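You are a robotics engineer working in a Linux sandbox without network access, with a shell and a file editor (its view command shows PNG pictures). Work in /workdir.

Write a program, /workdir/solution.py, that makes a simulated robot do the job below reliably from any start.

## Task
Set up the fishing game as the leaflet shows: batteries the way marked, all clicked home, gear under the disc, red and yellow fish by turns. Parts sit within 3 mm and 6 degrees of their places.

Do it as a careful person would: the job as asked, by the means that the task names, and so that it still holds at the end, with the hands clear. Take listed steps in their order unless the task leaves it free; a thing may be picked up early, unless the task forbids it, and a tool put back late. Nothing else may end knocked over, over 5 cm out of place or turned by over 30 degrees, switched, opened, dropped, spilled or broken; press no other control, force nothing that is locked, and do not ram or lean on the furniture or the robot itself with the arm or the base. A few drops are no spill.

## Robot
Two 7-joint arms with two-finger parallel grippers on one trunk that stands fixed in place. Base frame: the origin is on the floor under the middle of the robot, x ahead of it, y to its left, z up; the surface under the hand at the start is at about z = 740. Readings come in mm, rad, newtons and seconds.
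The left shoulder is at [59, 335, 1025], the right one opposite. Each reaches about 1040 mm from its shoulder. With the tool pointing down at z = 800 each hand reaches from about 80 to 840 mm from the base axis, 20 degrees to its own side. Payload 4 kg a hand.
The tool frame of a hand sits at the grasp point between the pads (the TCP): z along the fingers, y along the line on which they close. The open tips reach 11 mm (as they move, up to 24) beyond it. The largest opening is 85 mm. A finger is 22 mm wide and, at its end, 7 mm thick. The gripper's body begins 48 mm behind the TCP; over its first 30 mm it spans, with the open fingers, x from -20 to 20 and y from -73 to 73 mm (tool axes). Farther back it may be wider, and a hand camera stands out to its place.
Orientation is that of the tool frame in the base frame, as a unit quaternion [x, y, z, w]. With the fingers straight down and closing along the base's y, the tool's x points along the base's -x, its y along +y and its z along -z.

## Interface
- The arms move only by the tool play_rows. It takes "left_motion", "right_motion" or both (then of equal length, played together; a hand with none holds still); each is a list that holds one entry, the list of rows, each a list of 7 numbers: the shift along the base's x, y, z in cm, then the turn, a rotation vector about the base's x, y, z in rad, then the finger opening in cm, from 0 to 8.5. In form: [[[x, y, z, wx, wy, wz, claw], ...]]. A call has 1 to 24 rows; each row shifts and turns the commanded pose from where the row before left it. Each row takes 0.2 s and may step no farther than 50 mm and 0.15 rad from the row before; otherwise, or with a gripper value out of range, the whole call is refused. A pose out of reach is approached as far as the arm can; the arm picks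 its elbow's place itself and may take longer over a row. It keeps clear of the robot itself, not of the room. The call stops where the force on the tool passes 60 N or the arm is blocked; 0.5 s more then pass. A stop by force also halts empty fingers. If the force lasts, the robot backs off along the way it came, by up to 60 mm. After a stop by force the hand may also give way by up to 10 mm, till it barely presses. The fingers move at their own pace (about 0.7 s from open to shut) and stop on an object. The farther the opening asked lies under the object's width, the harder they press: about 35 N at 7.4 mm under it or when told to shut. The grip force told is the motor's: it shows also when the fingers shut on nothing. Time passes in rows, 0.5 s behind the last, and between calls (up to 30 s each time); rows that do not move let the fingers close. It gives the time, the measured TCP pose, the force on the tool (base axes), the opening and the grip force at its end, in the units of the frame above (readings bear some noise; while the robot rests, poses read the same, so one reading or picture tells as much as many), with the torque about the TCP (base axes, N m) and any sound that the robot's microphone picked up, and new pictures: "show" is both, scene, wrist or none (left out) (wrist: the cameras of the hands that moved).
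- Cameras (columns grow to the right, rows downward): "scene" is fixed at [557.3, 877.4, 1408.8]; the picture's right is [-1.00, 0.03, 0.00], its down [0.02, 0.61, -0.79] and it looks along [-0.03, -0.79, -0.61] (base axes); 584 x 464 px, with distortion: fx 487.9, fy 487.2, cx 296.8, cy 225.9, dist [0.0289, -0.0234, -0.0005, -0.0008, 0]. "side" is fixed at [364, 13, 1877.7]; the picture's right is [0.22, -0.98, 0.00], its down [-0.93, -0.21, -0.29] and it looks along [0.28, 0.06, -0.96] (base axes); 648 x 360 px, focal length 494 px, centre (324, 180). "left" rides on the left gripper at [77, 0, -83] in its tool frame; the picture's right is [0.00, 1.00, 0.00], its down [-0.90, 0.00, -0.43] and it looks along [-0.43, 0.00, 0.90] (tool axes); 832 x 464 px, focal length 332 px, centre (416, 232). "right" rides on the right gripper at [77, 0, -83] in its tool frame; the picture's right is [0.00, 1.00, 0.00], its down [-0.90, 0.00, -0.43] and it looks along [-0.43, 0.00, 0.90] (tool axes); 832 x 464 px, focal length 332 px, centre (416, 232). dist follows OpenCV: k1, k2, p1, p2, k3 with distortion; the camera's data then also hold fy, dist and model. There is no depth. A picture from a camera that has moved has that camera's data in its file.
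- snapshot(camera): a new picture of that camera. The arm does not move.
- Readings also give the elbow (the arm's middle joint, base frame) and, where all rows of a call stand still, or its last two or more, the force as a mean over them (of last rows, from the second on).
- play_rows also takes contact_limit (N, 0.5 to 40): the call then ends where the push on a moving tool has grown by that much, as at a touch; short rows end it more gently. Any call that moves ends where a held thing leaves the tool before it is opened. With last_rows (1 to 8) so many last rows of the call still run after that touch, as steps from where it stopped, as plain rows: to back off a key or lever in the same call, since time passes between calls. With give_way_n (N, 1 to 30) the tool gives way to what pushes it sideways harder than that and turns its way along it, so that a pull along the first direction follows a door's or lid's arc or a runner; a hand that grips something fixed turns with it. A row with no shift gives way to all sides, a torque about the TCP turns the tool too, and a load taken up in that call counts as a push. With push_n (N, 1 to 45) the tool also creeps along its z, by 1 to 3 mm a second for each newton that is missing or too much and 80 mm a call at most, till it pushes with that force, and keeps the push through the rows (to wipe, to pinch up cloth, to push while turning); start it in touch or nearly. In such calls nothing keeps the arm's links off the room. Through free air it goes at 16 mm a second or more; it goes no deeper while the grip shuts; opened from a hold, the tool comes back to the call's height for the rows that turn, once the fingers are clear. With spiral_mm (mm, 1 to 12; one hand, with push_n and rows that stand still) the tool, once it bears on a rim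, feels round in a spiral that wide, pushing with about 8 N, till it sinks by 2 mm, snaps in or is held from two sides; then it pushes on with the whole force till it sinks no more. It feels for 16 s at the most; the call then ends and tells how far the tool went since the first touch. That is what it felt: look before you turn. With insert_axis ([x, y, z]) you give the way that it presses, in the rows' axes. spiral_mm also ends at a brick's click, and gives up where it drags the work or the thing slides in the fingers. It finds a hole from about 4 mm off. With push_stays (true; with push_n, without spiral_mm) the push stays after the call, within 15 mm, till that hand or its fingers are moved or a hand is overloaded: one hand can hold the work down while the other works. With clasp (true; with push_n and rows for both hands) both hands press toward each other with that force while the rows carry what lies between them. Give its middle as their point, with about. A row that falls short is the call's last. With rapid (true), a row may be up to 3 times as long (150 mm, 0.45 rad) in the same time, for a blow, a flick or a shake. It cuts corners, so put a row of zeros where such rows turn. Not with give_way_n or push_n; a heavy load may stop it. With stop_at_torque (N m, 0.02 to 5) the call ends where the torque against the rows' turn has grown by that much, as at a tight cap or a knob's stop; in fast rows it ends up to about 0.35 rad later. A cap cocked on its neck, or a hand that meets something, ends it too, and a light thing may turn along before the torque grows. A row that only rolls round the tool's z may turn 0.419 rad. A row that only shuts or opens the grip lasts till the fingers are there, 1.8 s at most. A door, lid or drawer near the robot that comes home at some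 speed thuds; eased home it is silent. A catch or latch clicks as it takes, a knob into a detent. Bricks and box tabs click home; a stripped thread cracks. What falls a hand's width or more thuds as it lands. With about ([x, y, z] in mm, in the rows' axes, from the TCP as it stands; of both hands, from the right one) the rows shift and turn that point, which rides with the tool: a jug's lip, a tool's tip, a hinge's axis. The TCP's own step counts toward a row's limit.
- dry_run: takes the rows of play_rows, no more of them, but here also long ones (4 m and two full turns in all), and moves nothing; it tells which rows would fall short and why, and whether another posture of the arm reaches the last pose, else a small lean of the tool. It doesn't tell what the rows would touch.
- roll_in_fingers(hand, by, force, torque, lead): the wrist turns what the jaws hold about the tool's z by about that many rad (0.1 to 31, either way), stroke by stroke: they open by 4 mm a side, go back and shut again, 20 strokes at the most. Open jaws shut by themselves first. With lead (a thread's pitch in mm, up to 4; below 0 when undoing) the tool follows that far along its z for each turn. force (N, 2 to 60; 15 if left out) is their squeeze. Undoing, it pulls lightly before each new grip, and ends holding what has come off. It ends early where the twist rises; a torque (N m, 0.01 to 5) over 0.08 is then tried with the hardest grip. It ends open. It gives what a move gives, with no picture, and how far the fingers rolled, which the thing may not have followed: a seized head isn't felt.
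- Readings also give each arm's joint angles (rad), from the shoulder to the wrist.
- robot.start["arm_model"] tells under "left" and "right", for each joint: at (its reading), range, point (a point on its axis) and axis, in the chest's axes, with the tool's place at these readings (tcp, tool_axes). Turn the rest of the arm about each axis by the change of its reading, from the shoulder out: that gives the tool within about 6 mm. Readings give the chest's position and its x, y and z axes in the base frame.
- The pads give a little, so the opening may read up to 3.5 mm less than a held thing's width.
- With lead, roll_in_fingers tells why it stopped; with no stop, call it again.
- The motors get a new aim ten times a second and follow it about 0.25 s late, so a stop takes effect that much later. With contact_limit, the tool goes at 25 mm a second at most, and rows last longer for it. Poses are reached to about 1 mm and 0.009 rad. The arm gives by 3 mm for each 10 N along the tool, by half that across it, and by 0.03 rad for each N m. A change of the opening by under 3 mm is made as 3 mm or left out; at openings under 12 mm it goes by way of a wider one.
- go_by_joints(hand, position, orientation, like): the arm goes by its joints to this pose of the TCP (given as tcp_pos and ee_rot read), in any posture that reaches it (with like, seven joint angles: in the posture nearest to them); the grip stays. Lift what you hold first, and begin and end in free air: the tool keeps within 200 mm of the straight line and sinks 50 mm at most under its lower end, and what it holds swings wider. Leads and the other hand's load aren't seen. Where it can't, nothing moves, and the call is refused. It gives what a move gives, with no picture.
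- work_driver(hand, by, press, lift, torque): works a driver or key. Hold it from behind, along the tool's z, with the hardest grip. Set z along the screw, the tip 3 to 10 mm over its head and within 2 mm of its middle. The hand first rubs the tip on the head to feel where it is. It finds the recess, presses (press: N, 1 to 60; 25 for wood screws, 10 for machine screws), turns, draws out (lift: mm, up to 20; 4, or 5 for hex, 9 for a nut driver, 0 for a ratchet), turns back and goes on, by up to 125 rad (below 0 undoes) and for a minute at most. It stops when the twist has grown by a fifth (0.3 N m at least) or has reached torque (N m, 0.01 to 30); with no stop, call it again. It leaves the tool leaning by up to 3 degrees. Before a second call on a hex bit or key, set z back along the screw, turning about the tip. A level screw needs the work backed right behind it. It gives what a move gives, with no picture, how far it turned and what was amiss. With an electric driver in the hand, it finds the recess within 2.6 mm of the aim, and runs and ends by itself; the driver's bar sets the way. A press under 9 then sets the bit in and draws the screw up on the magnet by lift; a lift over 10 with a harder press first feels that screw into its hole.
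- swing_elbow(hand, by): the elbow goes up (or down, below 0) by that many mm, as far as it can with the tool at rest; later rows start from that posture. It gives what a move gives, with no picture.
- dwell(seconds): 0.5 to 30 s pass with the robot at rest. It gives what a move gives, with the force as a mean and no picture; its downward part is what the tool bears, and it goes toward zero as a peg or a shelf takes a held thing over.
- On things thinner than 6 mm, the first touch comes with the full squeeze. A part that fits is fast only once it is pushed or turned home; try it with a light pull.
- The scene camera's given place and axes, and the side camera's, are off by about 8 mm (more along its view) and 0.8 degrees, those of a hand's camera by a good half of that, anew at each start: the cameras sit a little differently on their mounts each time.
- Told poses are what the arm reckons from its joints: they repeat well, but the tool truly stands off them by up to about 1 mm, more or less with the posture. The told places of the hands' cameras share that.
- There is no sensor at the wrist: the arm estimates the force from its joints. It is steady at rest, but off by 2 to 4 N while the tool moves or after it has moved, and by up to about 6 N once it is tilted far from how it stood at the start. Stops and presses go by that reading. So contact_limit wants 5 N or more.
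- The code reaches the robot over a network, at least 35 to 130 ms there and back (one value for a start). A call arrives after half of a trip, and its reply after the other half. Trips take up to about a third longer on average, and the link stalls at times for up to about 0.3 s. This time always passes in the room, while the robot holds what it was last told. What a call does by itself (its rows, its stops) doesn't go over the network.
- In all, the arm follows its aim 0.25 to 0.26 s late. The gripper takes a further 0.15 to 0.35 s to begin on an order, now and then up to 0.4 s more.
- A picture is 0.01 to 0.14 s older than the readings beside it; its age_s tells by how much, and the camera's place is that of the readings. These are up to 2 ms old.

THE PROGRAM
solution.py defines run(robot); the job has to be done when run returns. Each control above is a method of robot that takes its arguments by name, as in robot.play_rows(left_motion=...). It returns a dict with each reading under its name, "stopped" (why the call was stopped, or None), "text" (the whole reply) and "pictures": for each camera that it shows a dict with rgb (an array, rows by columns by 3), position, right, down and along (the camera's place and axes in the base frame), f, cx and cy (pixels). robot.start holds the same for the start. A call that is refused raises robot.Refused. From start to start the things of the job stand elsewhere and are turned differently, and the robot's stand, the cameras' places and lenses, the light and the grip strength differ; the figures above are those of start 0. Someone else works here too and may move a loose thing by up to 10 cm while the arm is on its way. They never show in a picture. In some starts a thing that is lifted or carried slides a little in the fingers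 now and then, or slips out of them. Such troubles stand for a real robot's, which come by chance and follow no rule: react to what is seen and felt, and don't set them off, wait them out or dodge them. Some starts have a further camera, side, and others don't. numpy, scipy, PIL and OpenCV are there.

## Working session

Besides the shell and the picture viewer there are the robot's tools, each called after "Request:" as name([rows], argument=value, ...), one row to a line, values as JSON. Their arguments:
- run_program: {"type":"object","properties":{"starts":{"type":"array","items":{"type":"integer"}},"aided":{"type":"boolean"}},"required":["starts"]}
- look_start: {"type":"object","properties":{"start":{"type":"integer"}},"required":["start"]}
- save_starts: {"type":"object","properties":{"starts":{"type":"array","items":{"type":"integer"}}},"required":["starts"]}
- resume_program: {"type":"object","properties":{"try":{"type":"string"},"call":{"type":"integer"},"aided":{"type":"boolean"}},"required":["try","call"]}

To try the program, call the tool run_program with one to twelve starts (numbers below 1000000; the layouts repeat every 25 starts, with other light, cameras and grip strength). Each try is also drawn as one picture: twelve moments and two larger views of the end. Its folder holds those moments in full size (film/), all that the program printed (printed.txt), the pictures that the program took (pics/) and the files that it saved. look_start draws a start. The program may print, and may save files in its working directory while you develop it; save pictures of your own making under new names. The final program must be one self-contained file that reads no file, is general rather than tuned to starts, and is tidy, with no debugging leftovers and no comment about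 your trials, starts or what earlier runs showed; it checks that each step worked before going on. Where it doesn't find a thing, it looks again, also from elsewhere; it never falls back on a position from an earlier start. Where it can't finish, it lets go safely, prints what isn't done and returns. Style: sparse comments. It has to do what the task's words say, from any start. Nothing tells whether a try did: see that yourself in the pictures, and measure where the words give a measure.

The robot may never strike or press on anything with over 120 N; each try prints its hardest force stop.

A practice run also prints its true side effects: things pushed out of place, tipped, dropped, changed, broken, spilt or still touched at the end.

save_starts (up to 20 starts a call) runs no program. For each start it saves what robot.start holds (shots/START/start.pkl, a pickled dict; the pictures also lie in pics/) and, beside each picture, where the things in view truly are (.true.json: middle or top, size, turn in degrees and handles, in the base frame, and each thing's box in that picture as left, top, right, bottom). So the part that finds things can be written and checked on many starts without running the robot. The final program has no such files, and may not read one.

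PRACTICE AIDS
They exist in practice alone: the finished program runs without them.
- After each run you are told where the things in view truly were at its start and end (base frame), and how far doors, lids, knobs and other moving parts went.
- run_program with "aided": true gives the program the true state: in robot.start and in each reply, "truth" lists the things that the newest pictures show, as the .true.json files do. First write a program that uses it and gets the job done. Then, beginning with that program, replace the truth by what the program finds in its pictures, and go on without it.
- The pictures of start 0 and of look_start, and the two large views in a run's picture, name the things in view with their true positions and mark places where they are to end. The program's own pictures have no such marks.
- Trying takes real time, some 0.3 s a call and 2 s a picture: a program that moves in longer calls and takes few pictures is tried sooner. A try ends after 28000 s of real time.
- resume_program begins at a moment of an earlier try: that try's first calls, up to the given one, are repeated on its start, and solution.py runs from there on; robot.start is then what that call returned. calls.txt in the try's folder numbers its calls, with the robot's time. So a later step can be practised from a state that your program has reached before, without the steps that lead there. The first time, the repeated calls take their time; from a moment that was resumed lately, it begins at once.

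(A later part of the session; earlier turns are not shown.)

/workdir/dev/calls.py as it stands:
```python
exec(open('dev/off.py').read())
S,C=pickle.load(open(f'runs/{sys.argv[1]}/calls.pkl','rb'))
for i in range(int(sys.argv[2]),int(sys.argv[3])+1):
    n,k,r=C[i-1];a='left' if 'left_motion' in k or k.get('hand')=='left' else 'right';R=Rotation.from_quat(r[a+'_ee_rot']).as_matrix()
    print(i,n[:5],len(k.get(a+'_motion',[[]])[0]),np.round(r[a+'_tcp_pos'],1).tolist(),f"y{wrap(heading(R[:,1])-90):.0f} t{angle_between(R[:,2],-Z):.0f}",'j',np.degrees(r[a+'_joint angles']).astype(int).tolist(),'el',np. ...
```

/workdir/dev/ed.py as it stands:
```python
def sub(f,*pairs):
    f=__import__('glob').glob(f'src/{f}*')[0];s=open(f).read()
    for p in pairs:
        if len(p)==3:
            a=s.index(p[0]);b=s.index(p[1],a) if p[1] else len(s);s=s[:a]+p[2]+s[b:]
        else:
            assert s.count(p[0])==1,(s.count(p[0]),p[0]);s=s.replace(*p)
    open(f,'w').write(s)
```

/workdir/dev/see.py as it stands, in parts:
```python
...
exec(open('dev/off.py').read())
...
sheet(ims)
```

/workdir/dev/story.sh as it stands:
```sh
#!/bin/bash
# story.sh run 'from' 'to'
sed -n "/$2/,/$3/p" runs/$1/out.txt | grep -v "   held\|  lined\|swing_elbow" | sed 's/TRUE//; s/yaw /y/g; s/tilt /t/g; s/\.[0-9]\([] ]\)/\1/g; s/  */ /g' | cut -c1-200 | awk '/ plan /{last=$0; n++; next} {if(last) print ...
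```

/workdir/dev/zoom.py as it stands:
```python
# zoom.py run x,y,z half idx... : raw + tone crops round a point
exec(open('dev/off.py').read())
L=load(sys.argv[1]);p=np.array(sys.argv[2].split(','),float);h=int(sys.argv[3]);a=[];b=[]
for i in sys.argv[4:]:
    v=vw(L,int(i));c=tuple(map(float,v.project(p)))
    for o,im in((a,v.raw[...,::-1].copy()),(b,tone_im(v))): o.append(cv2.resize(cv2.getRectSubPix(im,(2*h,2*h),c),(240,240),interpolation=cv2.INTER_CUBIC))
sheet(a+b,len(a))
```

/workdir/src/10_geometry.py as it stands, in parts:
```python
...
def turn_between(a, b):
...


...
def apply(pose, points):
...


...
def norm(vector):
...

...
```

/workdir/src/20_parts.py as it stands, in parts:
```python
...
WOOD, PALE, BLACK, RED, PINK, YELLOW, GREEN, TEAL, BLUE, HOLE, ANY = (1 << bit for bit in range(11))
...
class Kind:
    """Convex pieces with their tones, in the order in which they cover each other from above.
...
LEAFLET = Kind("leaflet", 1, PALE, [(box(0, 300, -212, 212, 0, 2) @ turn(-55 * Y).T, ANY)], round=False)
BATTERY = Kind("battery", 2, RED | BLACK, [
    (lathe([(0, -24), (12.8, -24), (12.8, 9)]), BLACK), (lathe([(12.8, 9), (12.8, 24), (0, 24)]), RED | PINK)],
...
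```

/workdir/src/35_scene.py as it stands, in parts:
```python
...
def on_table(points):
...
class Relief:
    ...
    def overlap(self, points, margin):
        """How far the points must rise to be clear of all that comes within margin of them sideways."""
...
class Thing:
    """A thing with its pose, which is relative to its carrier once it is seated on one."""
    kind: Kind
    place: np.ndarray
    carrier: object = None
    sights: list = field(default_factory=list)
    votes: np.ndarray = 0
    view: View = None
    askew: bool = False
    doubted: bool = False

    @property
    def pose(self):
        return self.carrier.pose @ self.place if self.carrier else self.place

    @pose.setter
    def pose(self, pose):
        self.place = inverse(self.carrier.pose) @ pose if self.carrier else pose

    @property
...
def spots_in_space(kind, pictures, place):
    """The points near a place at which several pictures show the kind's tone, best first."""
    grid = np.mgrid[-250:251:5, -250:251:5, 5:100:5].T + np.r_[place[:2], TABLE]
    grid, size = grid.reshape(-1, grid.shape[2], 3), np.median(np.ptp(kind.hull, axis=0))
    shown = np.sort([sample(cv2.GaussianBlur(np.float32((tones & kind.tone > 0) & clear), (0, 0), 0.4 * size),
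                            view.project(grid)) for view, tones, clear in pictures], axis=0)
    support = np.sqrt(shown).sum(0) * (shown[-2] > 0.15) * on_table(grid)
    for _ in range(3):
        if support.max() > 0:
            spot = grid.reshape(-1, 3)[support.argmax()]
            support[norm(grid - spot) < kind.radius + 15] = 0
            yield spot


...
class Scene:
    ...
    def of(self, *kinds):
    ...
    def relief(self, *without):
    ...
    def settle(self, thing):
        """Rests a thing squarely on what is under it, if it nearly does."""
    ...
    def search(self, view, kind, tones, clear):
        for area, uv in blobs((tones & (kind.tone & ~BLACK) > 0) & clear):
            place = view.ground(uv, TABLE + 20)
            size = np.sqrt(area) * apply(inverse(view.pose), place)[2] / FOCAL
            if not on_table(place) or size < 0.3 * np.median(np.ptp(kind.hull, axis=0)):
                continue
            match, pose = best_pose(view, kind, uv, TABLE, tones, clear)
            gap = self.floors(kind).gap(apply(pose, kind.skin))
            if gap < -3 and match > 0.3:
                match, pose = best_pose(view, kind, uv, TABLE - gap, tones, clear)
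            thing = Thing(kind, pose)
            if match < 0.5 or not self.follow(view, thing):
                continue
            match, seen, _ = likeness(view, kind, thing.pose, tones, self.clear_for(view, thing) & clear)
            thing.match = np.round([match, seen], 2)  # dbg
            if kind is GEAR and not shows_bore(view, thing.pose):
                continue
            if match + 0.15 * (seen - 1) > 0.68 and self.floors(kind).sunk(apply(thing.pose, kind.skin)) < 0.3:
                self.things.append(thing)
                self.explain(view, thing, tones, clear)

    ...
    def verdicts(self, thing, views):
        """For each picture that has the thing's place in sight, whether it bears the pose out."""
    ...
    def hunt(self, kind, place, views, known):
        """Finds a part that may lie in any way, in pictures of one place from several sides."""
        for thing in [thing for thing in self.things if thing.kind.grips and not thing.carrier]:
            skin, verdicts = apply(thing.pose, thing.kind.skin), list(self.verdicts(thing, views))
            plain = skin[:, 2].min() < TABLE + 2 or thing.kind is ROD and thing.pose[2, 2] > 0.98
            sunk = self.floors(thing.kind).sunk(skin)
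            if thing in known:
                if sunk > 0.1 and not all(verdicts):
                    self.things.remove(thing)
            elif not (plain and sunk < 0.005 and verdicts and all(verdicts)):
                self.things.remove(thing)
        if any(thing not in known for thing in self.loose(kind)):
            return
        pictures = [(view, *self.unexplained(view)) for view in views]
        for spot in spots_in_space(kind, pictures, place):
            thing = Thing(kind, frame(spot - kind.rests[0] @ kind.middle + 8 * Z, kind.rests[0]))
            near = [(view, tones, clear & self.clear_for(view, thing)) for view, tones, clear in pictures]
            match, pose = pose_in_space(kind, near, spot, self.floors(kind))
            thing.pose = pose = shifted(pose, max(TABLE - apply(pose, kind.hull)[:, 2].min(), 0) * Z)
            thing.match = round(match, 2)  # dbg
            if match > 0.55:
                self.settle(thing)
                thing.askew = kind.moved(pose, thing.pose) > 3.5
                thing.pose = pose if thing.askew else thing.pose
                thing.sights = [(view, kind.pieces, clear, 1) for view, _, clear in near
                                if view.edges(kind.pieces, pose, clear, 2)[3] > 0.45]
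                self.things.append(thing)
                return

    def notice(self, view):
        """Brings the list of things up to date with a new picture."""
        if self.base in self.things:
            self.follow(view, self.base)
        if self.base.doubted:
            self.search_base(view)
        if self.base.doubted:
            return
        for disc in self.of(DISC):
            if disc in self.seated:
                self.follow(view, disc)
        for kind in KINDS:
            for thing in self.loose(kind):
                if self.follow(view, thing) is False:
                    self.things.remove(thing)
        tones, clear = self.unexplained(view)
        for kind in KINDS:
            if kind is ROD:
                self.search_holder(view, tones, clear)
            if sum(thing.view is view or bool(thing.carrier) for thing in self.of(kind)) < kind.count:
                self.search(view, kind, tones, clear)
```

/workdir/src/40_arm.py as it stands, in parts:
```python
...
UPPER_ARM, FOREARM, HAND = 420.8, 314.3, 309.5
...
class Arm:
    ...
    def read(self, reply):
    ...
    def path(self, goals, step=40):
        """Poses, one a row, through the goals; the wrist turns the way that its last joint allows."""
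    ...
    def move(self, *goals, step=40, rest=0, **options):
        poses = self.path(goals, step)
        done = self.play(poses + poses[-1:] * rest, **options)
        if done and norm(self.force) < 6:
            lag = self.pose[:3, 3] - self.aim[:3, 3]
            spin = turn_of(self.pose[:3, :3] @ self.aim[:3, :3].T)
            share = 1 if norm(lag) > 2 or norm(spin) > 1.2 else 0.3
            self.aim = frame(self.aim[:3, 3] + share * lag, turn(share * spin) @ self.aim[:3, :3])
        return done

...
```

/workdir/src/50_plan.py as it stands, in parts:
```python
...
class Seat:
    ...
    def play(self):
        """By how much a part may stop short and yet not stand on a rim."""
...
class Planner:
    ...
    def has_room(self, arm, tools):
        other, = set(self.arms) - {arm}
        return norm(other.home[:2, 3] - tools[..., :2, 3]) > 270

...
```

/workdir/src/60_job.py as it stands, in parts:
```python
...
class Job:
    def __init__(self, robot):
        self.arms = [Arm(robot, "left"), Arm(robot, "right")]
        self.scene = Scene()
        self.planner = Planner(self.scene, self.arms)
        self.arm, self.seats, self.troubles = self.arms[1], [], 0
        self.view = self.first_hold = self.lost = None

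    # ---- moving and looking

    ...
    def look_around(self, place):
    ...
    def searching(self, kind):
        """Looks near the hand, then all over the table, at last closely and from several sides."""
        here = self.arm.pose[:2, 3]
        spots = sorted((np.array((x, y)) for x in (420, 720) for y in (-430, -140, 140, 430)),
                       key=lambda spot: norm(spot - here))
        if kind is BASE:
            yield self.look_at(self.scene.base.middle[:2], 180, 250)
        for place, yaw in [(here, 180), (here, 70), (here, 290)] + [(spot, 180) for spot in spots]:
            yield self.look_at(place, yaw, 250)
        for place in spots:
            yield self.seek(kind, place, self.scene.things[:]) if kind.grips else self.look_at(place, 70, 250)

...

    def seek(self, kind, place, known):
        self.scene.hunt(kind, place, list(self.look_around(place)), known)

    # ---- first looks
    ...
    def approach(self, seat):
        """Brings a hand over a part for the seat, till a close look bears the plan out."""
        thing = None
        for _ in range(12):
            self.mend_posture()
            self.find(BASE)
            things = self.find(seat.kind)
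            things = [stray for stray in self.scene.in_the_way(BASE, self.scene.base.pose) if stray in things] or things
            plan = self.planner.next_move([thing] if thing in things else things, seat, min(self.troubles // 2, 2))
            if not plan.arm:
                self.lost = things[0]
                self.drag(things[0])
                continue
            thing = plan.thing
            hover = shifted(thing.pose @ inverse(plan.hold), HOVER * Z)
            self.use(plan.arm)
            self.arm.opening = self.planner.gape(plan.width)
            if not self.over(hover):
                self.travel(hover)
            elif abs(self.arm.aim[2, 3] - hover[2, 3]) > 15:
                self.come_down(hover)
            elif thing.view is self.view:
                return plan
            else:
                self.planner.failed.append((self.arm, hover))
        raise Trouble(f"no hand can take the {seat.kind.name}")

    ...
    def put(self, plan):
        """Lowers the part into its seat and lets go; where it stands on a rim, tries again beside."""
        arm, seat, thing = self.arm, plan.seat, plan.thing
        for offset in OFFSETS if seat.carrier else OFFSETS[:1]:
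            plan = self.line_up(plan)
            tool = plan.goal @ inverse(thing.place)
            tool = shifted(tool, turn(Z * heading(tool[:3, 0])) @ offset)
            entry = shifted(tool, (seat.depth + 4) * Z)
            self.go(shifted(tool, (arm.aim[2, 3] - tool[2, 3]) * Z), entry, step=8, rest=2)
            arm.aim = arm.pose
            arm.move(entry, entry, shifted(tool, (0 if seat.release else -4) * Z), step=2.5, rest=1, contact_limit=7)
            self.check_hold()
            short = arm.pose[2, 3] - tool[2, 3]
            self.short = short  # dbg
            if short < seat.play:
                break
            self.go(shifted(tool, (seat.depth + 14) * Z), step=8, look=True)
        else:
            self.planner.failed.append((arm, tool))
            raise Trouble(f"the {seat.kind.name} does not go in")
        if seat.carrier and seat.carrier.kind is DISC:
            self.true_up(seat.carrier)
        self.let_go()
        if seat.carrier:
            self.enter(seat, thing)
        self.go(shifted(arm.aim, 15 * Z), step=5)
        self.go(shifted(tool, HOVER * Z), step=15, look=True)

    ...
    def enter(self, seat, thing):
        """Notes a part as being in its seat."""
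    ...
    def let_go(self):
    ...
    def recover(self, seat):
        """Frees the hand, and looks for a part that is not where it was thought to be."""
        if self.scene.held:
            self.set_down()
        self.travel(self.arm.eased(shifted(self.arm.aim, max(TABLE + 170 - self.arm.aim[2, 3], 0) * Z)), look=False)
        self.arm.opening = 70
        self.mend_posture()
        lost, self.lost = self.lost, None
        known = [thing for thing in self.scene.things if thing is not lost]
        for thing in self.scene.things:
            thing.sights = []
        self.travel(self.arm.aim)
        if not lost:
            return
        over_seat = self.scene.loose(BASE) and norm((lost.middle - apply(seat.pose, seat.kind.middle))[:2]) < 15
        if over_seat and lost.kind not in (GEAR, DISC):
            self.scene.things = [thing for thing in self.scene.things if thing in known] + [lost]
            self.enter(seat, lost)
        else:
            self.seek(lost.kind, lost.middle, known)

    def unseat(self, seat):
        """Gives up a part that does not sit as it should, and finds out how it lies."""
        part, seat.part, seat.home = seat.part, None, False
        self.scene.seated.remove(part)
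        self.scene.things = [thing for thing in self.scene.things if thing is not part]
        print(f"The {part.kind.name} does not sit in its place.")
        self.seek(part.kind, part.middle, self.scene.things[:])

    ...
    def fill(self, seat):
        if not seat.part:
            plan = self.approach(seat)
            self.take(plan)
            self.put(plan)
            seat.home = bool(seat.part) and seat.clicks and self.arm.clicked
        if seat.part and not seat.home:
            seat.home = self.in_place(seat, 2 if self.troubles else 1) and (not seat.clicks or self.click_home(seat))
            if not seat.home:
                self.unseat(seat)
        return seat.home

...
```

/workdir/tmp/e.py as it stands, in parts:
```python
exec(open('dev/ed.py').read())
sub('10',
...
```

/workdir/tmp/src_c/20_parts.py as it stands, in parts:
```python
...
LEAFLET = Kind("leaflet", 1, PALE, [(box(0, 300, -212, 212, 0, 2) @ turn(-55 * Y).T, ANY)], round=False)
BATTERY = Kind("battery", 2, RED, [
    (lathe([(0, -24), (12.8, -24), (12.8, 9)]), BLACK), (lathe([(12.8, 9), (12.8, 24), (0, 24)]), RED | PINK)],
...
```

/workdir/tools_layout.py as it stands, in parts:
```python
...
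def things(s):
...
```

Request:
run_program(starts=[328,332,335,342], aided=true)

```text
start 328: the program ran to its end; ended at 1858 s after 482 calls; force stops 0; side effects: none; picture: runs/020_start328/film.png
truly, at the start (base frame, mm): fishing game base middle [465.0, -192.0, 776.0], turned 14.0 degrees; drive gear middle [662.0, -123.0, 745.0], turned 75.0 degrees; pond disc middle [404.0, 84.0, 760.0], turned -156.0 degrees; red toy fish middle [777.0, -76.0, 760.0], turned 116.0 degrees; yellow toy fish middle [719.0, 29.0, 760.0], turned -134.0 degrees; red toy fish middle [787.0, 176.0, 760.0], turned 96.0 degrees; yellow toy fish middle [433.0, 234.0, 760.0], turned -54.0 degrees; red toy fish middle [506.0, 241.0, 760.0], turned -47.0 degrees; yellow toy fish middle [721.0, 259.0, 760.0], turned -48.0 degrees; toy fishing rod middle [665.0, -374.0, 820.0], turned -85.0 degrees; toy fishing rod middle [670.0, -430.0, 820.0], turned -85.0 degrees; round battery middle [727.0, -253.0, 753.0], turned -26.0 degrees; round battery middle [650.0, -12.0, 753.0], turned -52.0 degrees; battery cover middle [677.0, -514.0, 758.0], turned -95.0 degrees; hub cap middle [901.0, -389.0, 749.0], turned 128.0 degrees; parts holder middle [616.0, -406.0, 760.0], turned -85.0 degrees
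truly, at the end (base frame, mm): fishing game base middle [465.0, -192.0, 776.0], turned 14.0 degrees; drive gear middle [662.0, -123.0, 745.0], turned 75.0 degrees; pond disc middle [404.0, 84.0, 760.0], turned -156.0 degrees; red toy fish middle [777.0, -76.0, 760.0], turned 116.0 degrees; yellow toy fish middle [719.0, 29.0, 760.0], turned -134.0 degrees; red toy fish middle [787.0, 176.0, 760.0], turned 96.0 degrees; yellow toy fish middle [433.0, 234.0, 760.0], turned -54.0 degrees; red toy fish middle [506.0, 241.0, 760.0], turned -47.0 degrees; yellow toy fish middle [721.0, 259.0, 760.0], turned -48.0 degrees; toy fishing rod middle [665.0, -374.0, 820.0], turned -85.0 degrees; toy fishing rod middle [670.0, -430.0, 820.0], turned -85.0 degrees; round battery middle [702.0, -155.0, 753.0], turned -169.0 degrees; round battery middle [549.0, -155.0, 773.0], turned 14.0 degrees; battery cover middle [677.0, -514.0, 758.0], turned -95.0 degrees; hub cap middle [901.0, -389.0, 749.0], turned 128.0 degrees; parts holder middle [616.0, -406.0, 760.0], turned -85.0 degrees
eft arm stopped short.
Trying again: the left arm stopped short.
Trying again: the left arm stopped short.
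Trying again: the left arm stopped short.
Trying again: the left arm stopped short.
Trying again: the left arm stopped short.
Trying again: the left arm stopped short.
Trying again: the left arm stopped short.
Trying again: the left arm stopped short.
Trying again: the left arm stopped short.
Trying again: the left arm stopped short.
Trying again: the left arm stopped short.
Trying again: the left arm stopped short.
Trying again: the left arm stopped short.
Trying again: the left arm stopped short.
Trying again: the left arm stopped short.
Trying again: the left arm stopped short.
Trying again: the left arm stopped short.
Trying again: the left arm stopped short.
Trying again: the left arm stopped short.
Trying again: the left arm stopped short.
Trying again: the left arm stopped short.
Trying again: the left arm stopped short.
Trying again: the left arm stopped short.
Trying again: the left arm stopped short.
Trying again: the left arm stopped short.
Trying again: the left arm stopped short.
Trying again: the left arm stopped short.
Trying again: the left arm stopped short.
Trying again: the left arm stopped short.
Trying again: the left arm stopped short.
Trying again: the left arm stopped short.
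Trying again: the left arm stopped short.
Trying again: the left arm stopped short.
Trying again: the left arm stopped short.
Trying again: the left arm stopped short.
Trying again: the left arm stopped short.
Trying again: the left arm stopped short.
Trying again: the left arm stopped short.
Trying again: the left arm stopped short.
Trying again: the left arm stopped short.
Trying again: the left arm stopped short.
Trying again: the left arm stopped short.
Trying again: the left arm stopped short.
Trying again: the left arm stopped short.
Trying again: the left arm stopped short.
Trying again: the left arm stopped short.
Trying again: the left arm stopped short.
Trying again: the left arm stopped short.
Trying again: the left arm stopped short.
Trying again: the left arm stopped short.
Trying again: the left arm stopped short.
Trying again: the left arm stopped short.
Trying again: the left arm stopped short.
Trying again: the left arm stopped short.
Trying again: the left arm stopped short.
Stopped: the disc could not be fitted. Not fitted: battery, cover, gear, disc, hub cap, red fish, red fish, red fish, yellow fish, yellow fish, yellow fish, rod, rod.

start 332: the program ran to its end; ended at 1936 s after 642 calls; force stops 0; side effects: none; picture: runs/020_start332/film.png
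truly, at the start (base frame, mm): fishing game base middle [632.0, 19.0, 776.0], turned 90.0 degrees; drive gear middle [541.0, -331.0, 745.0], turned 147.0 degrees; pond disc middle [498.0, 322.0, 760.0], turned -103.0 degrees; red toy fish middle [753.0, 235.0, 760.0], turned 51.0 degrees; yellow toy fish middle [675.0, 190.0, 760.0], turned 93.0 degrees; red toy fish middle [771.0, 387.0, 760.0], turned 57.0 degrees; yellow toy fish middle [530.0, 502.0, 760.0], turned -172.0 degrees; red toy fish middle [576.0, 525.0, 760.0], turned 96.0 degrees; yellow toy fish middle [571.0, 458.0, 760.0], turned 93.0 degrees; toy fishing rod middle [695.0, -203.0, 820.0], turned -111.0 degrees; toy fishing rod middle [675.0, -255.0, 820.0], turned -111.0 degrees; round battery middle [488.0, 28.0, 753.0], turned 159.0 degrees; round battery middle [639.0, -398.0, 753.0], turned 53.0 degrees; battery cover middle [429.0, -69.0, 758.0], turned -50.0 degrees; hub cap middle [460.0, -167.0, 749.0], turned 113.0 degrees; parts holder middle [637.0, -210.0, 760.0], turned -111.0 degrees
truly, at the end (base frame, mm): fishing game base middle [632.0, 19.0, 776.0], turned 90.0 degrees; pond disc middle [632.0, -23.0, 783.0], turned 149.0 degrees; red toy fish middle [585.0, -49.0, 795.0], turned 88.0 degrees; yellow toy fish middle [631.0, -78.0, 795.0], turned 88.0 degrees; red toy fish middle [634.0, 31.0, 795.0], turned 88.0 degrees; yellow toy fish middle [680.0, 3.0, 795.0], turned 108.0 degrees; red toy fish middle [679.0, -51.0, 795.0], turned 84.0 degrees; yellow toy fish middle [587.0, 5.0, 795.0], turned 89.0 degrees; toy fishing rod middle [567.0, 120.0, 830.0], turned -13.0 degrees; toy fishing rod middle [695.0, 122.0, 830.0], turned -7.0 degrees; round battery middle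 [617.0, 109.0, 773.0], turned 90.0 degrees; round battery middle [647.0, 109.0, 773.0], turned 90.0 degrees; battery cover middle [632.0, 109.0, 786.0], turned -90.0 degrees; hub cap middle [632.0, -23.0, 814.0], turned 130.0 degrees; parts holder middle [637.0, -210.0, 760.0], turned -111.0 degrees
Trying again: the battery has slipped out of the fingers.
Trying again: the battery has slipped out of the fingers.
Trying again: the battery has slipped out of the fingers.
Trying again: the cover is not between the fingers.
Trying again: the cover has slipped out of the fingers.
Trying again: the cover has slipped out of the fingers.
Trying again: the gear has slipped out of the fingers.
Trying again: the disc has slipped out of the fingers.
Trying again: the disc has slipped out of the fingers.
Trying again: the fingers did not close on the disc.
Trying again: the fingers did not close on the disc.
Trying again: the fingers did not close on the disc.
Trying again: the disc has slipped out of the fingers.
Trying again: the disc cannot be lined up as it is held.
Trying again: the hub cap has slipped out of the fingers.
Trying again: the red fish has slipped out of the fingers.
Trying again: the red fish has slipped out of the fingers.
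Trying again: the yellow fish has slipped out of the fingers.
Trying again: the rod has slipped out of the fingers.
Trying again: the rod has slipped out of the fingers.

start 335: the program ran to its end; ended at 2134 s after 718 calls; force stops 0; side effects: none; picture: runs/020_start335/film.png
truly, at the start (base frame, mm): fishing game base middle [651.0, -107.0, 776.0], turned -7.0 degrees; drive gear middle [736.0, -447.0, 745.0], turned 74.0 degrees; pond disc middle [432.0, 169.0, 760.0], turned 146.0 degrees; red toy fish middle [725.0, 48.0, 760.0], turned -77.0 degrees; yellow toy fish middle [605.0, 185.0, 760.0], turned -91.0 degrees; red toy fish middle [750.0, 222.0, 760.0], turned -129.0 degrees; yellow toy fish middle [467.0, 370.0, 760.0], turned 145.0 degrees; red toy fish middle [552.0, 371.0, 760.0], turned 160.0 degrees; yellow toy fish middle [787.0, 305.0, 760.0], turned 175.0 degrees; toy fishing rod middle [531.0, -262.0, 820.0], turned -70.0 degrees; toy fishing rod middle [550.0, -315.0, 820.0], turned -70.0 degrees; round battery middle [450.0, -356.0, 763.0], turned 18.0 degrees; round battery middle [642.0, -284.0, 753.0], turned -90.0 degrees; battery cover middle [822.0, -434.0, 758.0], turned -148.0 degrees; hub cap middle [778.0, -299.0, 749.0], turned -15.0 degrees; parts holder middle [492.0, -306.0, 760.0], turned -70.0 degrees
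truly, at the end (base frame, mm): fishing game base middle [651.0, -107.0, 776.0], turned -7.0 degrees; drive gear middle [667.0, -109.0, 765.0], turned 84.0 degrees; pond disc middle [610.0, -102.0, 783.0], turned 120.0 degrees; red toy fish middle [663.0, -102.0, 795.0], turned 8.0 degrees; yellow toy fish middle [636.0, -55.0, 795.0], turned 4.0 degrees; red toy fish middle [583.0, -55.0, 795.0], turned 1.0 degrees; yellow toy fish middle [555.0, -102.0, 795.0], turned 0.0 degrees; red toy fish middle [584.0, -149.0, 795.0], turned 101.0 degrees; yellow toy fish middle [636.0, -148.0, 795.0], turned 73.0 degrees; toy fishing rod middle [747.0, -180.0, 830.0], turned 170.0 degrees; toy fishing rod middle [760.0, -58.0, 830.0], turned -20.0 degrees; round battery middle [742.0, -103.0, 773.0], turned -6.0 degrees; round battery middle [739.0, -132.0, 773.0], turned -7.0 degrees; battery cover middle [740.0, -118.0, 786.0], turned 173.0 degrees; hub cap middle [609.0, -102.0, 814.0], turned -120.0 degrees; parts holder middle [492.0, -306.0, 760.0], turned -70.0 degrees
Trying again: the battery has slipped out of the fingers.
Trying again: the battery has slipped out of the fingers.
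Trying again: the battery has slipped out of the fingers.
The battery does not sit in its place.
Trying again: the cover has slipped out of the fingers.
Trying again: the gear has slipped out of the fingers.
Trying again: the disc has slipped out of the fingers.
Trying again: the disc has slipped out of the fingers.
Trying again: the fingers did not close on the disc.
Trying again: the disc has slipped out of the fingers.
Trying again: the hub cap has slipped out of the fingers.
Trying again: the right arm stopped short.
Trying again: the red fish has slipped out of the fingers.
Trying again: the red fish has slipped out of the fingers.
The red fish does not sit in its place.
Trying again: the yellow fish has slipped out of the fingers.
Trying again: the yellow fish has slipped out of the fingers.
Trying again: the yellow fish has slipped out of the fingers.
Trying again: the rod has slipped out of the fingers.
Trying again: the rod has slipped out of the fingers.

start 342: the program ran to its end; ended at 1459 s after 531 calls; force stops 0; side effects: none; picture: runs/020_start342/film.png
truly, at the start (base frame, mm): fishing game base middle [449.0, 16.0, 776.0], turned 0.0 degrees; drive gear middle [696.0, -240.0, 745.0], turned -114.0 degrees; pond disc middle [563.0, 234.0, 760.0], turned -177.0 degrees; red toy fish middle [745.0, 82.0, 760.0], turned 77.0 degrees; yellow toy fish middle [756.0, 151.0, 760.0], turned 26.0 degrees; red toy fish middle [749.0, 239.0, 760.0], turned -116.0 degrees; yellow toy fish middle [581.0, 451.0, 760.0], turned -9.0 degrees; red toy fish middle [529.0, 419.0, 760.0], turned -134.0 degrees; yellow toy fish middle [739.0, 309.0, 760.0], turned -51.0 degrees; toy fishing rod middle [622.0, -311.0, 820.0], turned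 -113.0 degrees; toy fishing rod middle [601.0, -363.0, 820.0], turned -113.0 degrees; round battery middle [627.0, -114.0, 753.0], turned -176.0 degrees; round battery middle [670.0, 57.0, 753.0], turned -111.0 degrees; battery cover middle [379.0, -361.0, 758.0], turned -66.0 degrees; hub cap middle [706.0, -350.0, 749.0], turned 85.0 degrees; parts holder middle [564.0, -317.0, 760.0], turned -113.0 degrees
truly, at the end (base frame, mm): fishing game base middle [448.0, 17.0, 776.0], turned -1.0 degrees; drive gear middle [464.0, 17.0, 765.0], turned -180.0 degrees; pond disc middle [406.0, 18.0, 783.0], turned 179.0 degrees; red toy fish middle [380.0, 65.0, 795.0], turned -2.0 degrees; yellow toy fish middle [352.0, 19.0, 795.0], turned -1.0 degrees; red toy fish middle [460.0, 17.0, 795.0], turned 1.0 degrees; yellow toy fish middle [432.0, -29.0, 795.0], turned -4.0 degrees; red toy fish middle [378.0, -28.0, 795.0], turned 95.0 degrees; yellow toy fish middle [434.0, 65.0, 795.0], turned -2.0 degrees; toy fishing rod middle [551.0, 78.0, 830.0], turned -30.0 degrees; toy fishing rod middle [550.0, -51.0, 830.0], turned -17.0 degrees; round battery middle [537.0, 1.0, 773.0], turned 0.0 degrees; round battery middle [538.0, 31.0, 773.0], turned -2.0 degrees; battery cover middle [538.0, 16.0, 786.0], turned -1.0 degrees; hub cap middle [406.0, 18.0, 814.0], turned 95.0 degrees; parts holder middle [564.0, -317.0, 760.0], turned -113.0 degrees
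Trying again: the cover has slipped out of the fingers.
Trying again: the gear has slipped out of the fingers.
Trying again: the disc has slipped out of the fingers.
Trying again: the disc does not go in.
Trying again: the hub cap has slipped out of the fingers.
Trying again: the red fish has slipped out of the fingers.
Trying again: the red fish has slipped out of the fingers.
The red fish does not sit in its place.
Trying again: the yellow fish has slipped out of the fingers.
Trying again: the yellow fish has slipped out of the fingers.
Trying again: the rod has slipped out of the fingers.
The rod does not sit in its place.
Trying again: the rod has slipped out of the fingers.
```

```bash
cd /workdir; dev/story.sh 020_start328 'go_by' 'xxxx' 400 | grep -v scene | cut -c1-220 | awk '/stopped short/{n++} n<3' | tail -12;  c=$(grep -m1 "stopped short" runs/020_start328/out.txt | sed 's/.* c\([0-9]*\) .*/\1/'); python dev/calls.py 020_start328 $((c-5)) $((c+3)) | cut -c1-170
```

```text
1557s p201 c366 HUNT battery [ 420 -140] (7s) 0.73 askew False [ 247 -187 838] y24 t90 d[-301 -32 65] y14 t1
1x 1557s p201 c366 plan battery 1 (0.1s) left w 25 [ 248 -186 859] y24 t10 -> seat [ 554 -184 807] y-166 t10 | thing [ 247 -187 838] y24 t90 d[-301 -32 65] y14 t1
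1683s p216 c394 HUNT battery [ 420 -140] (8s) 0.74 askew False [ 228 -189 832] y167 t63 d[-320 -34 59] y14 t1
3x 1709s p218 c399 plan battery 0 (0.1s) left w 25 [ 224 -173 852] y-179 t0 -> seat [ 547 -186 804] y14 t27 | thing [ 224 -173 832] y169 t63 d[-324 -18 59] y14 t1
1713s p219 c401 TROUBLE in take the battery is not between the fingers [ 224 -173 853] y-179 t0 w 39.3
1744s p223 c409 HUNT battery [ 225. -169. 833.] (8s) 0.61 askew False [ 208 -172 764. ] y41 t0 d[-340 -17 -9. ] y14 t1
1x 1744s p223 c409 plan battery 4 (0.2s) left w 25 [ 194 -178 779] y-154 t60 -> seat [ 541. -187 802] y14 t30 | thing [ 208 -172 764. ] y41 t0 d[-340 -17 -9. ] y14 t1
1769s p224 c413 TEXT left hand out of reach, approached as far as the arm can: row 7 (row 7: the arm would meet the other arm; short by 26 mm and 0.087 rad)
1769s p224 c413 TROUBLE in approach the left arm stopped short [ 200 -155 861] y-156 t58 w 39.3
1770s p224 c414 TEXT left hand out of reach, approached as far as the arm can: row 2 (row 2: the arm would meet the other arm; short by 23 mm and 0 rad)
1770s p224 c414 TROUBLE in recover the left arm stopped short [ 201 -154 863] y-156 t58 w 39.3
1772s p224 c415 TEXT left hand out of reach, approached as far as the arm can: row 2 (row 2: the arm would meet the other arm; short by 23 mm and 0 rad)
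408 play_ 24 [291.1, -102.4, 902.0] y174 t0 j [51, 13, 9, 121, -3, 45, -46] el [127, -254, 1433] F [2, 0, 2] w 39.3  
409 play_ 10 [291.5, -102.7, 900.2] y115 t0 j [60, 14, 19, 121, -6, 45, -100] el [117, -241, 1432] F [2, 0, 1] w 39.3  
410 play_ 24 [394.9, -432.9, 980.9] y-119 t0 j [0, 10, 21, 108, -4, 62, 82] el [137, -335, 1439] F [2, 0, 2] w 39.3  
411 play_ 4 [419.2, -510.3, 979.4] y-90 t0 j [-12, 16, 18, 100, -5, 64, 123] el [180, -362, 1427] F [1, 1, 2] w 39.3  
412 play_ 24 [253.5, 5.6, 896.0] y-177 t44 j [98, 34, 11, 110, 37, 61, -108] el [32, 94, 1372] F [1, 0, 0] w 39.3  
413 play_ 9 [200.8, -155.4, 861.9] y-156 t58 j [94, 61, -9, 68, 50, 95, -140] el [38, -39, 1226] F [0, 3, 0] w 39.3  he other arm; short by 26.0 mm and 0.087 rad)
414 play_ 6 [201.1, -154.9, 863.7] y-156 t58 j [94, 61, -9, 69, 50, 95, -140] el [38, -38, 1228] F [0, 2, -1] w 39.3   the other arm; short by 23.0 mm and 0.0 rad)
415 play_ 6 [201.1, -154.9, 863.5] y-156 t58 j [94, 61, -9, 69, 50, 95, -140] el [38, -38, 1227] F [0, 2, -1] w 39.3   the other arm; short by 23.0 mm and 0.0 rad)
416 play_ 6 [201.1, -154.9, 863.6] y-156 t58 j [94, 61, -9, 69, 50, 95, -140] el [38, -38, 1228] F [0, 2, -1] w 39.3   the other arm; short by 23.0 mm and 0.0 rad)
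```

```bash
cd /workdir && dev/story.sh 020_start328 'go_by' 'xxxx' 34 | cut -c1-170 | grep -v TEXT
```

```text
14s p2 c3 go_by_joints [-3. 5. 2. 99. -0. 76. 96.]
36s p6 c11 calibrated left [ 84 1 -90]
58s p9 c17 calibrated right [ 76 0 -82]
58s p9 c17 scene +base[ 465. -192. 776.]t0 +disc[403. 84. 760.]t0 +hub cap[ 899. -386. 749.]t0 +red fish[786. 176. 760.]t0 +red fish[506. 241. 760.]t0 +yellow fish[433. 2
58s p9 c17 scene +holder[ 617. -404. 760.]t0 +cover[ 678. -512. 758.]t0 +battery[651. -9. 753.]t90 +yellow fish[722. 263. 760.]t0 +rod[ 668. -373. 820.]t0 +rod[ 672. -428
58s p9 c17 scene +battery[ 728. -253. 753.]t90
58s p9 c17 scene +red fish[776. -77. 760.]t0
1x 58s p9 c17 plan battery 0 (0.2s) right w 25 [ 728 -253 772] y154 t0 -> seat [ 549. -155 802] y-166 t0 | thing [ 728 -253 752] y-26 t90 d[ 1 -0 -0] y-26 t0
76s p10 c18 scene -gear[ 663. -123. 746.]
2x 80s p11 c20 plan battery 0 (0.1s) right w 25 [ 726 -253 772] y154 t0 -> seat [ 547 -155 802. ] y-166 t0 | thing [ 726 -253 752] y-26 t90 d[-0 -0 -0] y-26 t0
89s p13 c25 took w 25.7
89s p13 c25 INJECT battery
95s p13 c27 TROUBLE in line_up the battery has slipped out of the fingers [ 601 -157 838] y-174 t0 w 16.8
100s p14 c29 scene +battery[ 690. -157. 753.]t90 +gear[ 662. -123. 745.]t0
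116s p17 c33 HUNT battery [ 602. -157. 819.] (0s) [0 1. ] askew False [ 689 -156 752] y-5 t90 d[-0 0 -0] y-6 t21
3x 124s p19 c36 plan battery 0 (0.1s) right w 25 [650 -11 772] y129 t0 -> seat [ 547 -155 801] y-166 t0 | thing [650 -11 752] y-51 t90 d[ 0 0 -0] y-52 t0
133s p21 c41 took w 25.7
151s p24 c49 put battery short 0 d[-0 0 -0] y14 t0
154s p25 c50 in_place True battery [True, 0.6, True, 0]
163s p26 c54 press True short -0 d[-0 -0 -0] y14 t1
163s p26 c54 DONE battery cpu 13
3x 170s p28 c57 plan battery 0 (0.1s) right w 25 [ 689 -157. 772] y174 t0 -> seat [ 554 -185 806] y-166 t0 | thing [ 689 -157. 752] y-6 t90 d[-0 -0. -0] y-6 t21
179s p30 c62 took w 25.7
179s p30 c62 INJECT battery
185s p30 c64 TROUBLE in line_up the battery has slipped out of the fingers [ 553 -185 838] y-166 t0 w 16.8
197s p33 c68 scene +red fish[ 690. -157. 760.]t0
206s p34 c70 in_place False battery [False, 0.0, False, 0.0, True, 15.2, False, 0]
225s p37 c74 HUNT battery [ 556. -185. 782.] (24s)
335s p51 c92 HUNT battery [ 420 -140] (8s) 0.64 askew False [ 253 -182 848] y-165 t72 d[-295 -27 75] y14 t1
1x 335s p51 c92 plan battery 2 (0.1s) right w 25 [ 253 -178 869] y17 t14 -> seat [ 560 -183. 807] y-166 t8 | thing [ 253 -182 848] y-165 t72 d[-295 -27 75] y14 t1
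353s p52 c94 scene -battery[ 253. -183. 849.]
455s p66 c117 HUNT battery [ 420 -140] (8s) 0 askew False [ 251 -182 847] y169 t76 d[-297 -27 74] y14 t1
1x 455s p66 c117 plan battery 2 (0.1s) right w 25 [ 252 -178 868] y20 t14 -> seat [ 559 -183 807] y-166 t4 | thing [ 251 -182 847] y169 t76 d[-297 -27 74] y14 t1
```

```bash
cd /workdir && python dev/zoom.py 020_start328 700,-155,753 50 33 34 35 36 37; cp tmp/a.png tmp/b.png; python dev/see.py 020_start328 0.48 - r 37 51 224; python -c "
import cv2,numpy as np
a,b=cv2.imread('tmp/a.png'),cv2.imread('tmp/b.png');w=min(a.shape[1],b.shape[1]);cv2.imwrite('tmp/a.png',np.vstack([a[:,:w],b[:,:w]]))"
```

```text
(no output)
```

View /workdir/tmp/a.png

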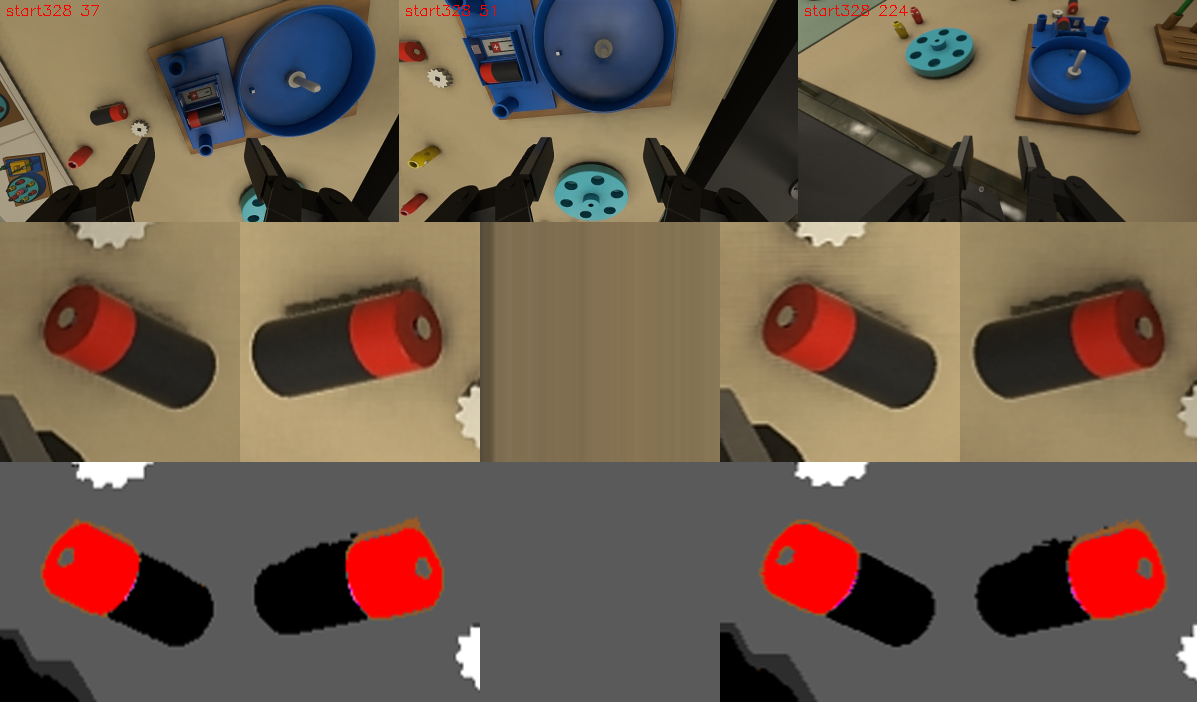

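```bash
cd /workdir && export OMP_NUM_THREADS=1 OPENBLAS_NUM_THREADS=1; python - <<'EOF'
exec(open('dev/ed.py').read())
sub('20',('Kind("battery", 2, RED | BLACK, [','Kind("battery", 2, RED, ['))
sub('35',
('(tones & (kind.tone & ~BLACK) > 0)','(tones & kind.tone > 0)'),
('if sunk > 0.1 and not all(verdicts):','if verdicts.count(False) > (0 if sunk > 0.1 else 1):'),
('            if match > 0.55:\n                self.settle(thing)','            if match > 0.55 and on_table(thing.middle) and self.relief().overlap(apply(pose, kind.skin), 4) > -10:\n                self.settle(thing)'),
('sum(thing.view is view or bool(thing.carrier) for thing in self.of(kind)) < kind.count','sum(thing.view is view or bool(thing.carrier) for thing in self.of(kind) if not thing.fallen) < kind.count'),
('    doubted: bool = False\n','    doubted: bool = False\n    fallen: bool = False\n'),
)
sub('40',
('''        if done and norm(self.force) < 6:''','''        if "out of reach" in self.reply["text"]:
            reached = np.argmin([norm((pose - self.pose)[:3, 3]) + turn_between(pose, self.pose) for pose in poses])
            self.play(self.path(poses[:reached][:-9:-1]))
        if done and norm(self.force) < 6:'''))
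sub('50',
('''        return norm(other.home[:2, 3] - tools[..., :2, 3]) > 270''','''        wrist = tools[..., :2, 3] - HAND * tools[..., :2, 2]
        return ((norm(other.home[:2, 3] - tools[..., :2, 3]) > 270) & (norm(other.home[:2, 3] - wrist) > 200)
                & ((wrist[..., 0] > 170) | (arm.side * wrist[..., 1] > 200)))'''))
sub('60',
('self.view = self.first_hold = self.lost = None\n','self.view = self.first_hold = self.lost = None\n        self.known = []\n'),
('self.seek(kind, place, self.scene.things[:]) if','self.seek(kind, place) if'),
('''    def seek(self, kind, place, known):
        self.scene.hunt(kind, place, list(self.look_around(place)), known)
''','''    def seek(self, kind, place):
        self.scene.hunt(kind, place, list(self.look_around(place)), self.known)

    def risk(self, thing):
        """Notes the part that has to be looked for if the next step fails."""
        self.lost, self.known = thing, [other for other in self.scene.things if other is not thing]
'''),
('                self.lost = things[0]\n','                self.risk(things[0])\n'),
('        self.lost = thing\n        touched','        self.risk(thing)\n        touched'),
('            self.let_go()\n            self.lost = thing','            self.let_go()\n            self.risk(thing)'),
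('''        known = [thing for thing in self.scene.things if thing is not lost]
''',''),
('''            self.scene.things = [thing for thing in self.scene.things if thing in known] + [lost]
            self.enter(seat, lost)
        else:
            self.seek(lost.kind, lost.middle, known)''','''            self.scene.things = [thing for thing in self.scene.things if thing in self.known] + [lost]
            self.enter(seat, lost)
            lost.fallen = True
        else:
            self.seek(lost.kind, lost.middle)'''),
('self.seek(part.kind, part.middle, self.scene.things[:])','self.seek(part.kind, part.middle)'),
('''            if not seat.home:
                self.unseat(seat)''','''            seat.part.fallen = False
            if not seat.home:
                self.unseat(seat)'''),
)
EOF
(P=17 python dev/rehunt.py 017_start302; P=24 python dev/rehunt.py 017_start305 ) | cut -c1-150
S='s/TRUE//; s/yaw /y/g; s/tilt /t/g; s/\.[0-9]\([] ]\)/\1/g; s/  */ /g'
dev/story.sh 020_start332 'INJECT disc' 'DONE disc' 70 | grep -v "scene\|TEXT" | cut -c1-180
```

```text
start302 17 battery 0s
start305 24 battery 7s 0.77 False [ 647. -250.  759.] t73 d [ 1.4  0.3 -0.8] true tilt 79
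640s p109 c217 INJECT disc
646s p109 c219 TROUBLE in line_up the disc has slipped out of the fingers [582 76 884] y-106 t0 w 25.2
670s p113 c225 HUNT disc [582. 76. 851.] (19s) 0.97 askew False [555 144 778] y-2 t31 d[-0 -1. 8] y-123 t31
2x 692s p114 c226 plan disc 0 (0.1s) left w 34 [546 163. 827] y-65 t10 -> seat [622 -26 814] y-156 t21 | thing [554 145 778] y-3 t31 d[-1 -0 8] y-123 t31
701s p115 c230 TROUBLE in take the fingers did not close on the disc [546 163 828] y-65 t10 w 46.8
726s p119 c236 HUNT disc [551. 155. 796.] (15s) 0.97 askew False [556 144 779] y155 t31 d[-0 -0 8] y-123 t31
2x 749s p120 c238 plan disc 0 (0.1s) left w 34 [549 164 827] y112 t10 -> seat [633 -14 814] y-103 t22 | thing [557 146 779] y-177 t31 d[0 1 8] y-123 t31
756s p121 c241 STOP stopped in row 3 (left hand): the held thing left the tool; the commanded pose is now the measured one
758s p121 c242 TROUBLE in take the fingers did not close on the disc [549 164 832. ] y112 t10 w 47.3
780s p125 c248 HUNT disc [554. 156. 797.] (16s) 0.97 askew False [556 144 779. ] y164 t31 d[ 0. -1 8] y-122 t31
3x 817s p127 c254 plan disc 0 (0.1s) right w 34 [549 162 826] y-74 t3 -> seat [629 -32 813] y-105 t31 | thing [556 145 778] y178 t31 d[-0 -0 8] y-122 t31
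826s p128 c258 TROUBLE in take the fingers did not close on the disc [549 163 833. ] y-74 t3 w 46.8
856s p132 c266 HUNT disc [553. 157. 796.] (0s) 0.97 askew False [557. 146 778] y180 t31 d[-0 -0 8] y-122 t31
3x 876s p134 c272 plan disc 0 (0.1s) right w 34 [549 162 826] y102 t5 -> seat [627 -16 813] y-52 t31 | thing [557 145 778] y-180 t31 d[-0 -1 8] y-122 t31
886s p136 c277 STOP stopped in row 5 (right hand): the held thing left the tool; the commanded pose is now the measured one
886s p136 c277 TROUBLE in take the disc has slipped out of the fingers [550. 162 862] y102 t5 w 24.4
916s p140 c285 HUNT disc [555. 154. 831.] (16s) 0.97 askew False [546 138 778] y-106 t31 d[-0 -0 8] y-118 t31
2x 939s p141 c286 plan disc 0 (0.1s) left w 34 [532 151 826] y137 t0 -> seat [628 -15 813. ] y-71 t31 | thing [545 139 778] y-119 t31 d[-1 0 8] y-118 t31
949s p143 c291 took w 31.9
1042s p158 c319 TROUBLE in line_up the disc cannot be lined up as it is held [622 -21 865] y-9 t31 w 31.6
1060s p161 c327 put disc short 4 d[-5 -4 0] y151 t0
2x 1075s p163 c331 plan disc 0 (0.1s) left w 34 [413. 3. 792] y-89 t0 -> seat [631 -23 815] y-90 t0 | thing [413. 3. 739] y151 t0 d[-1. -1. 0] y151 t0
1085s p165 c336 took w 32.8
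1105s p168 c344 put disc short -0 d[-1 -1 0] y150 t0
1111s p169 c345 in_place True disc [True, 0.0, True, 0]
1111s p169 c345 DONE disc cpu 118
```

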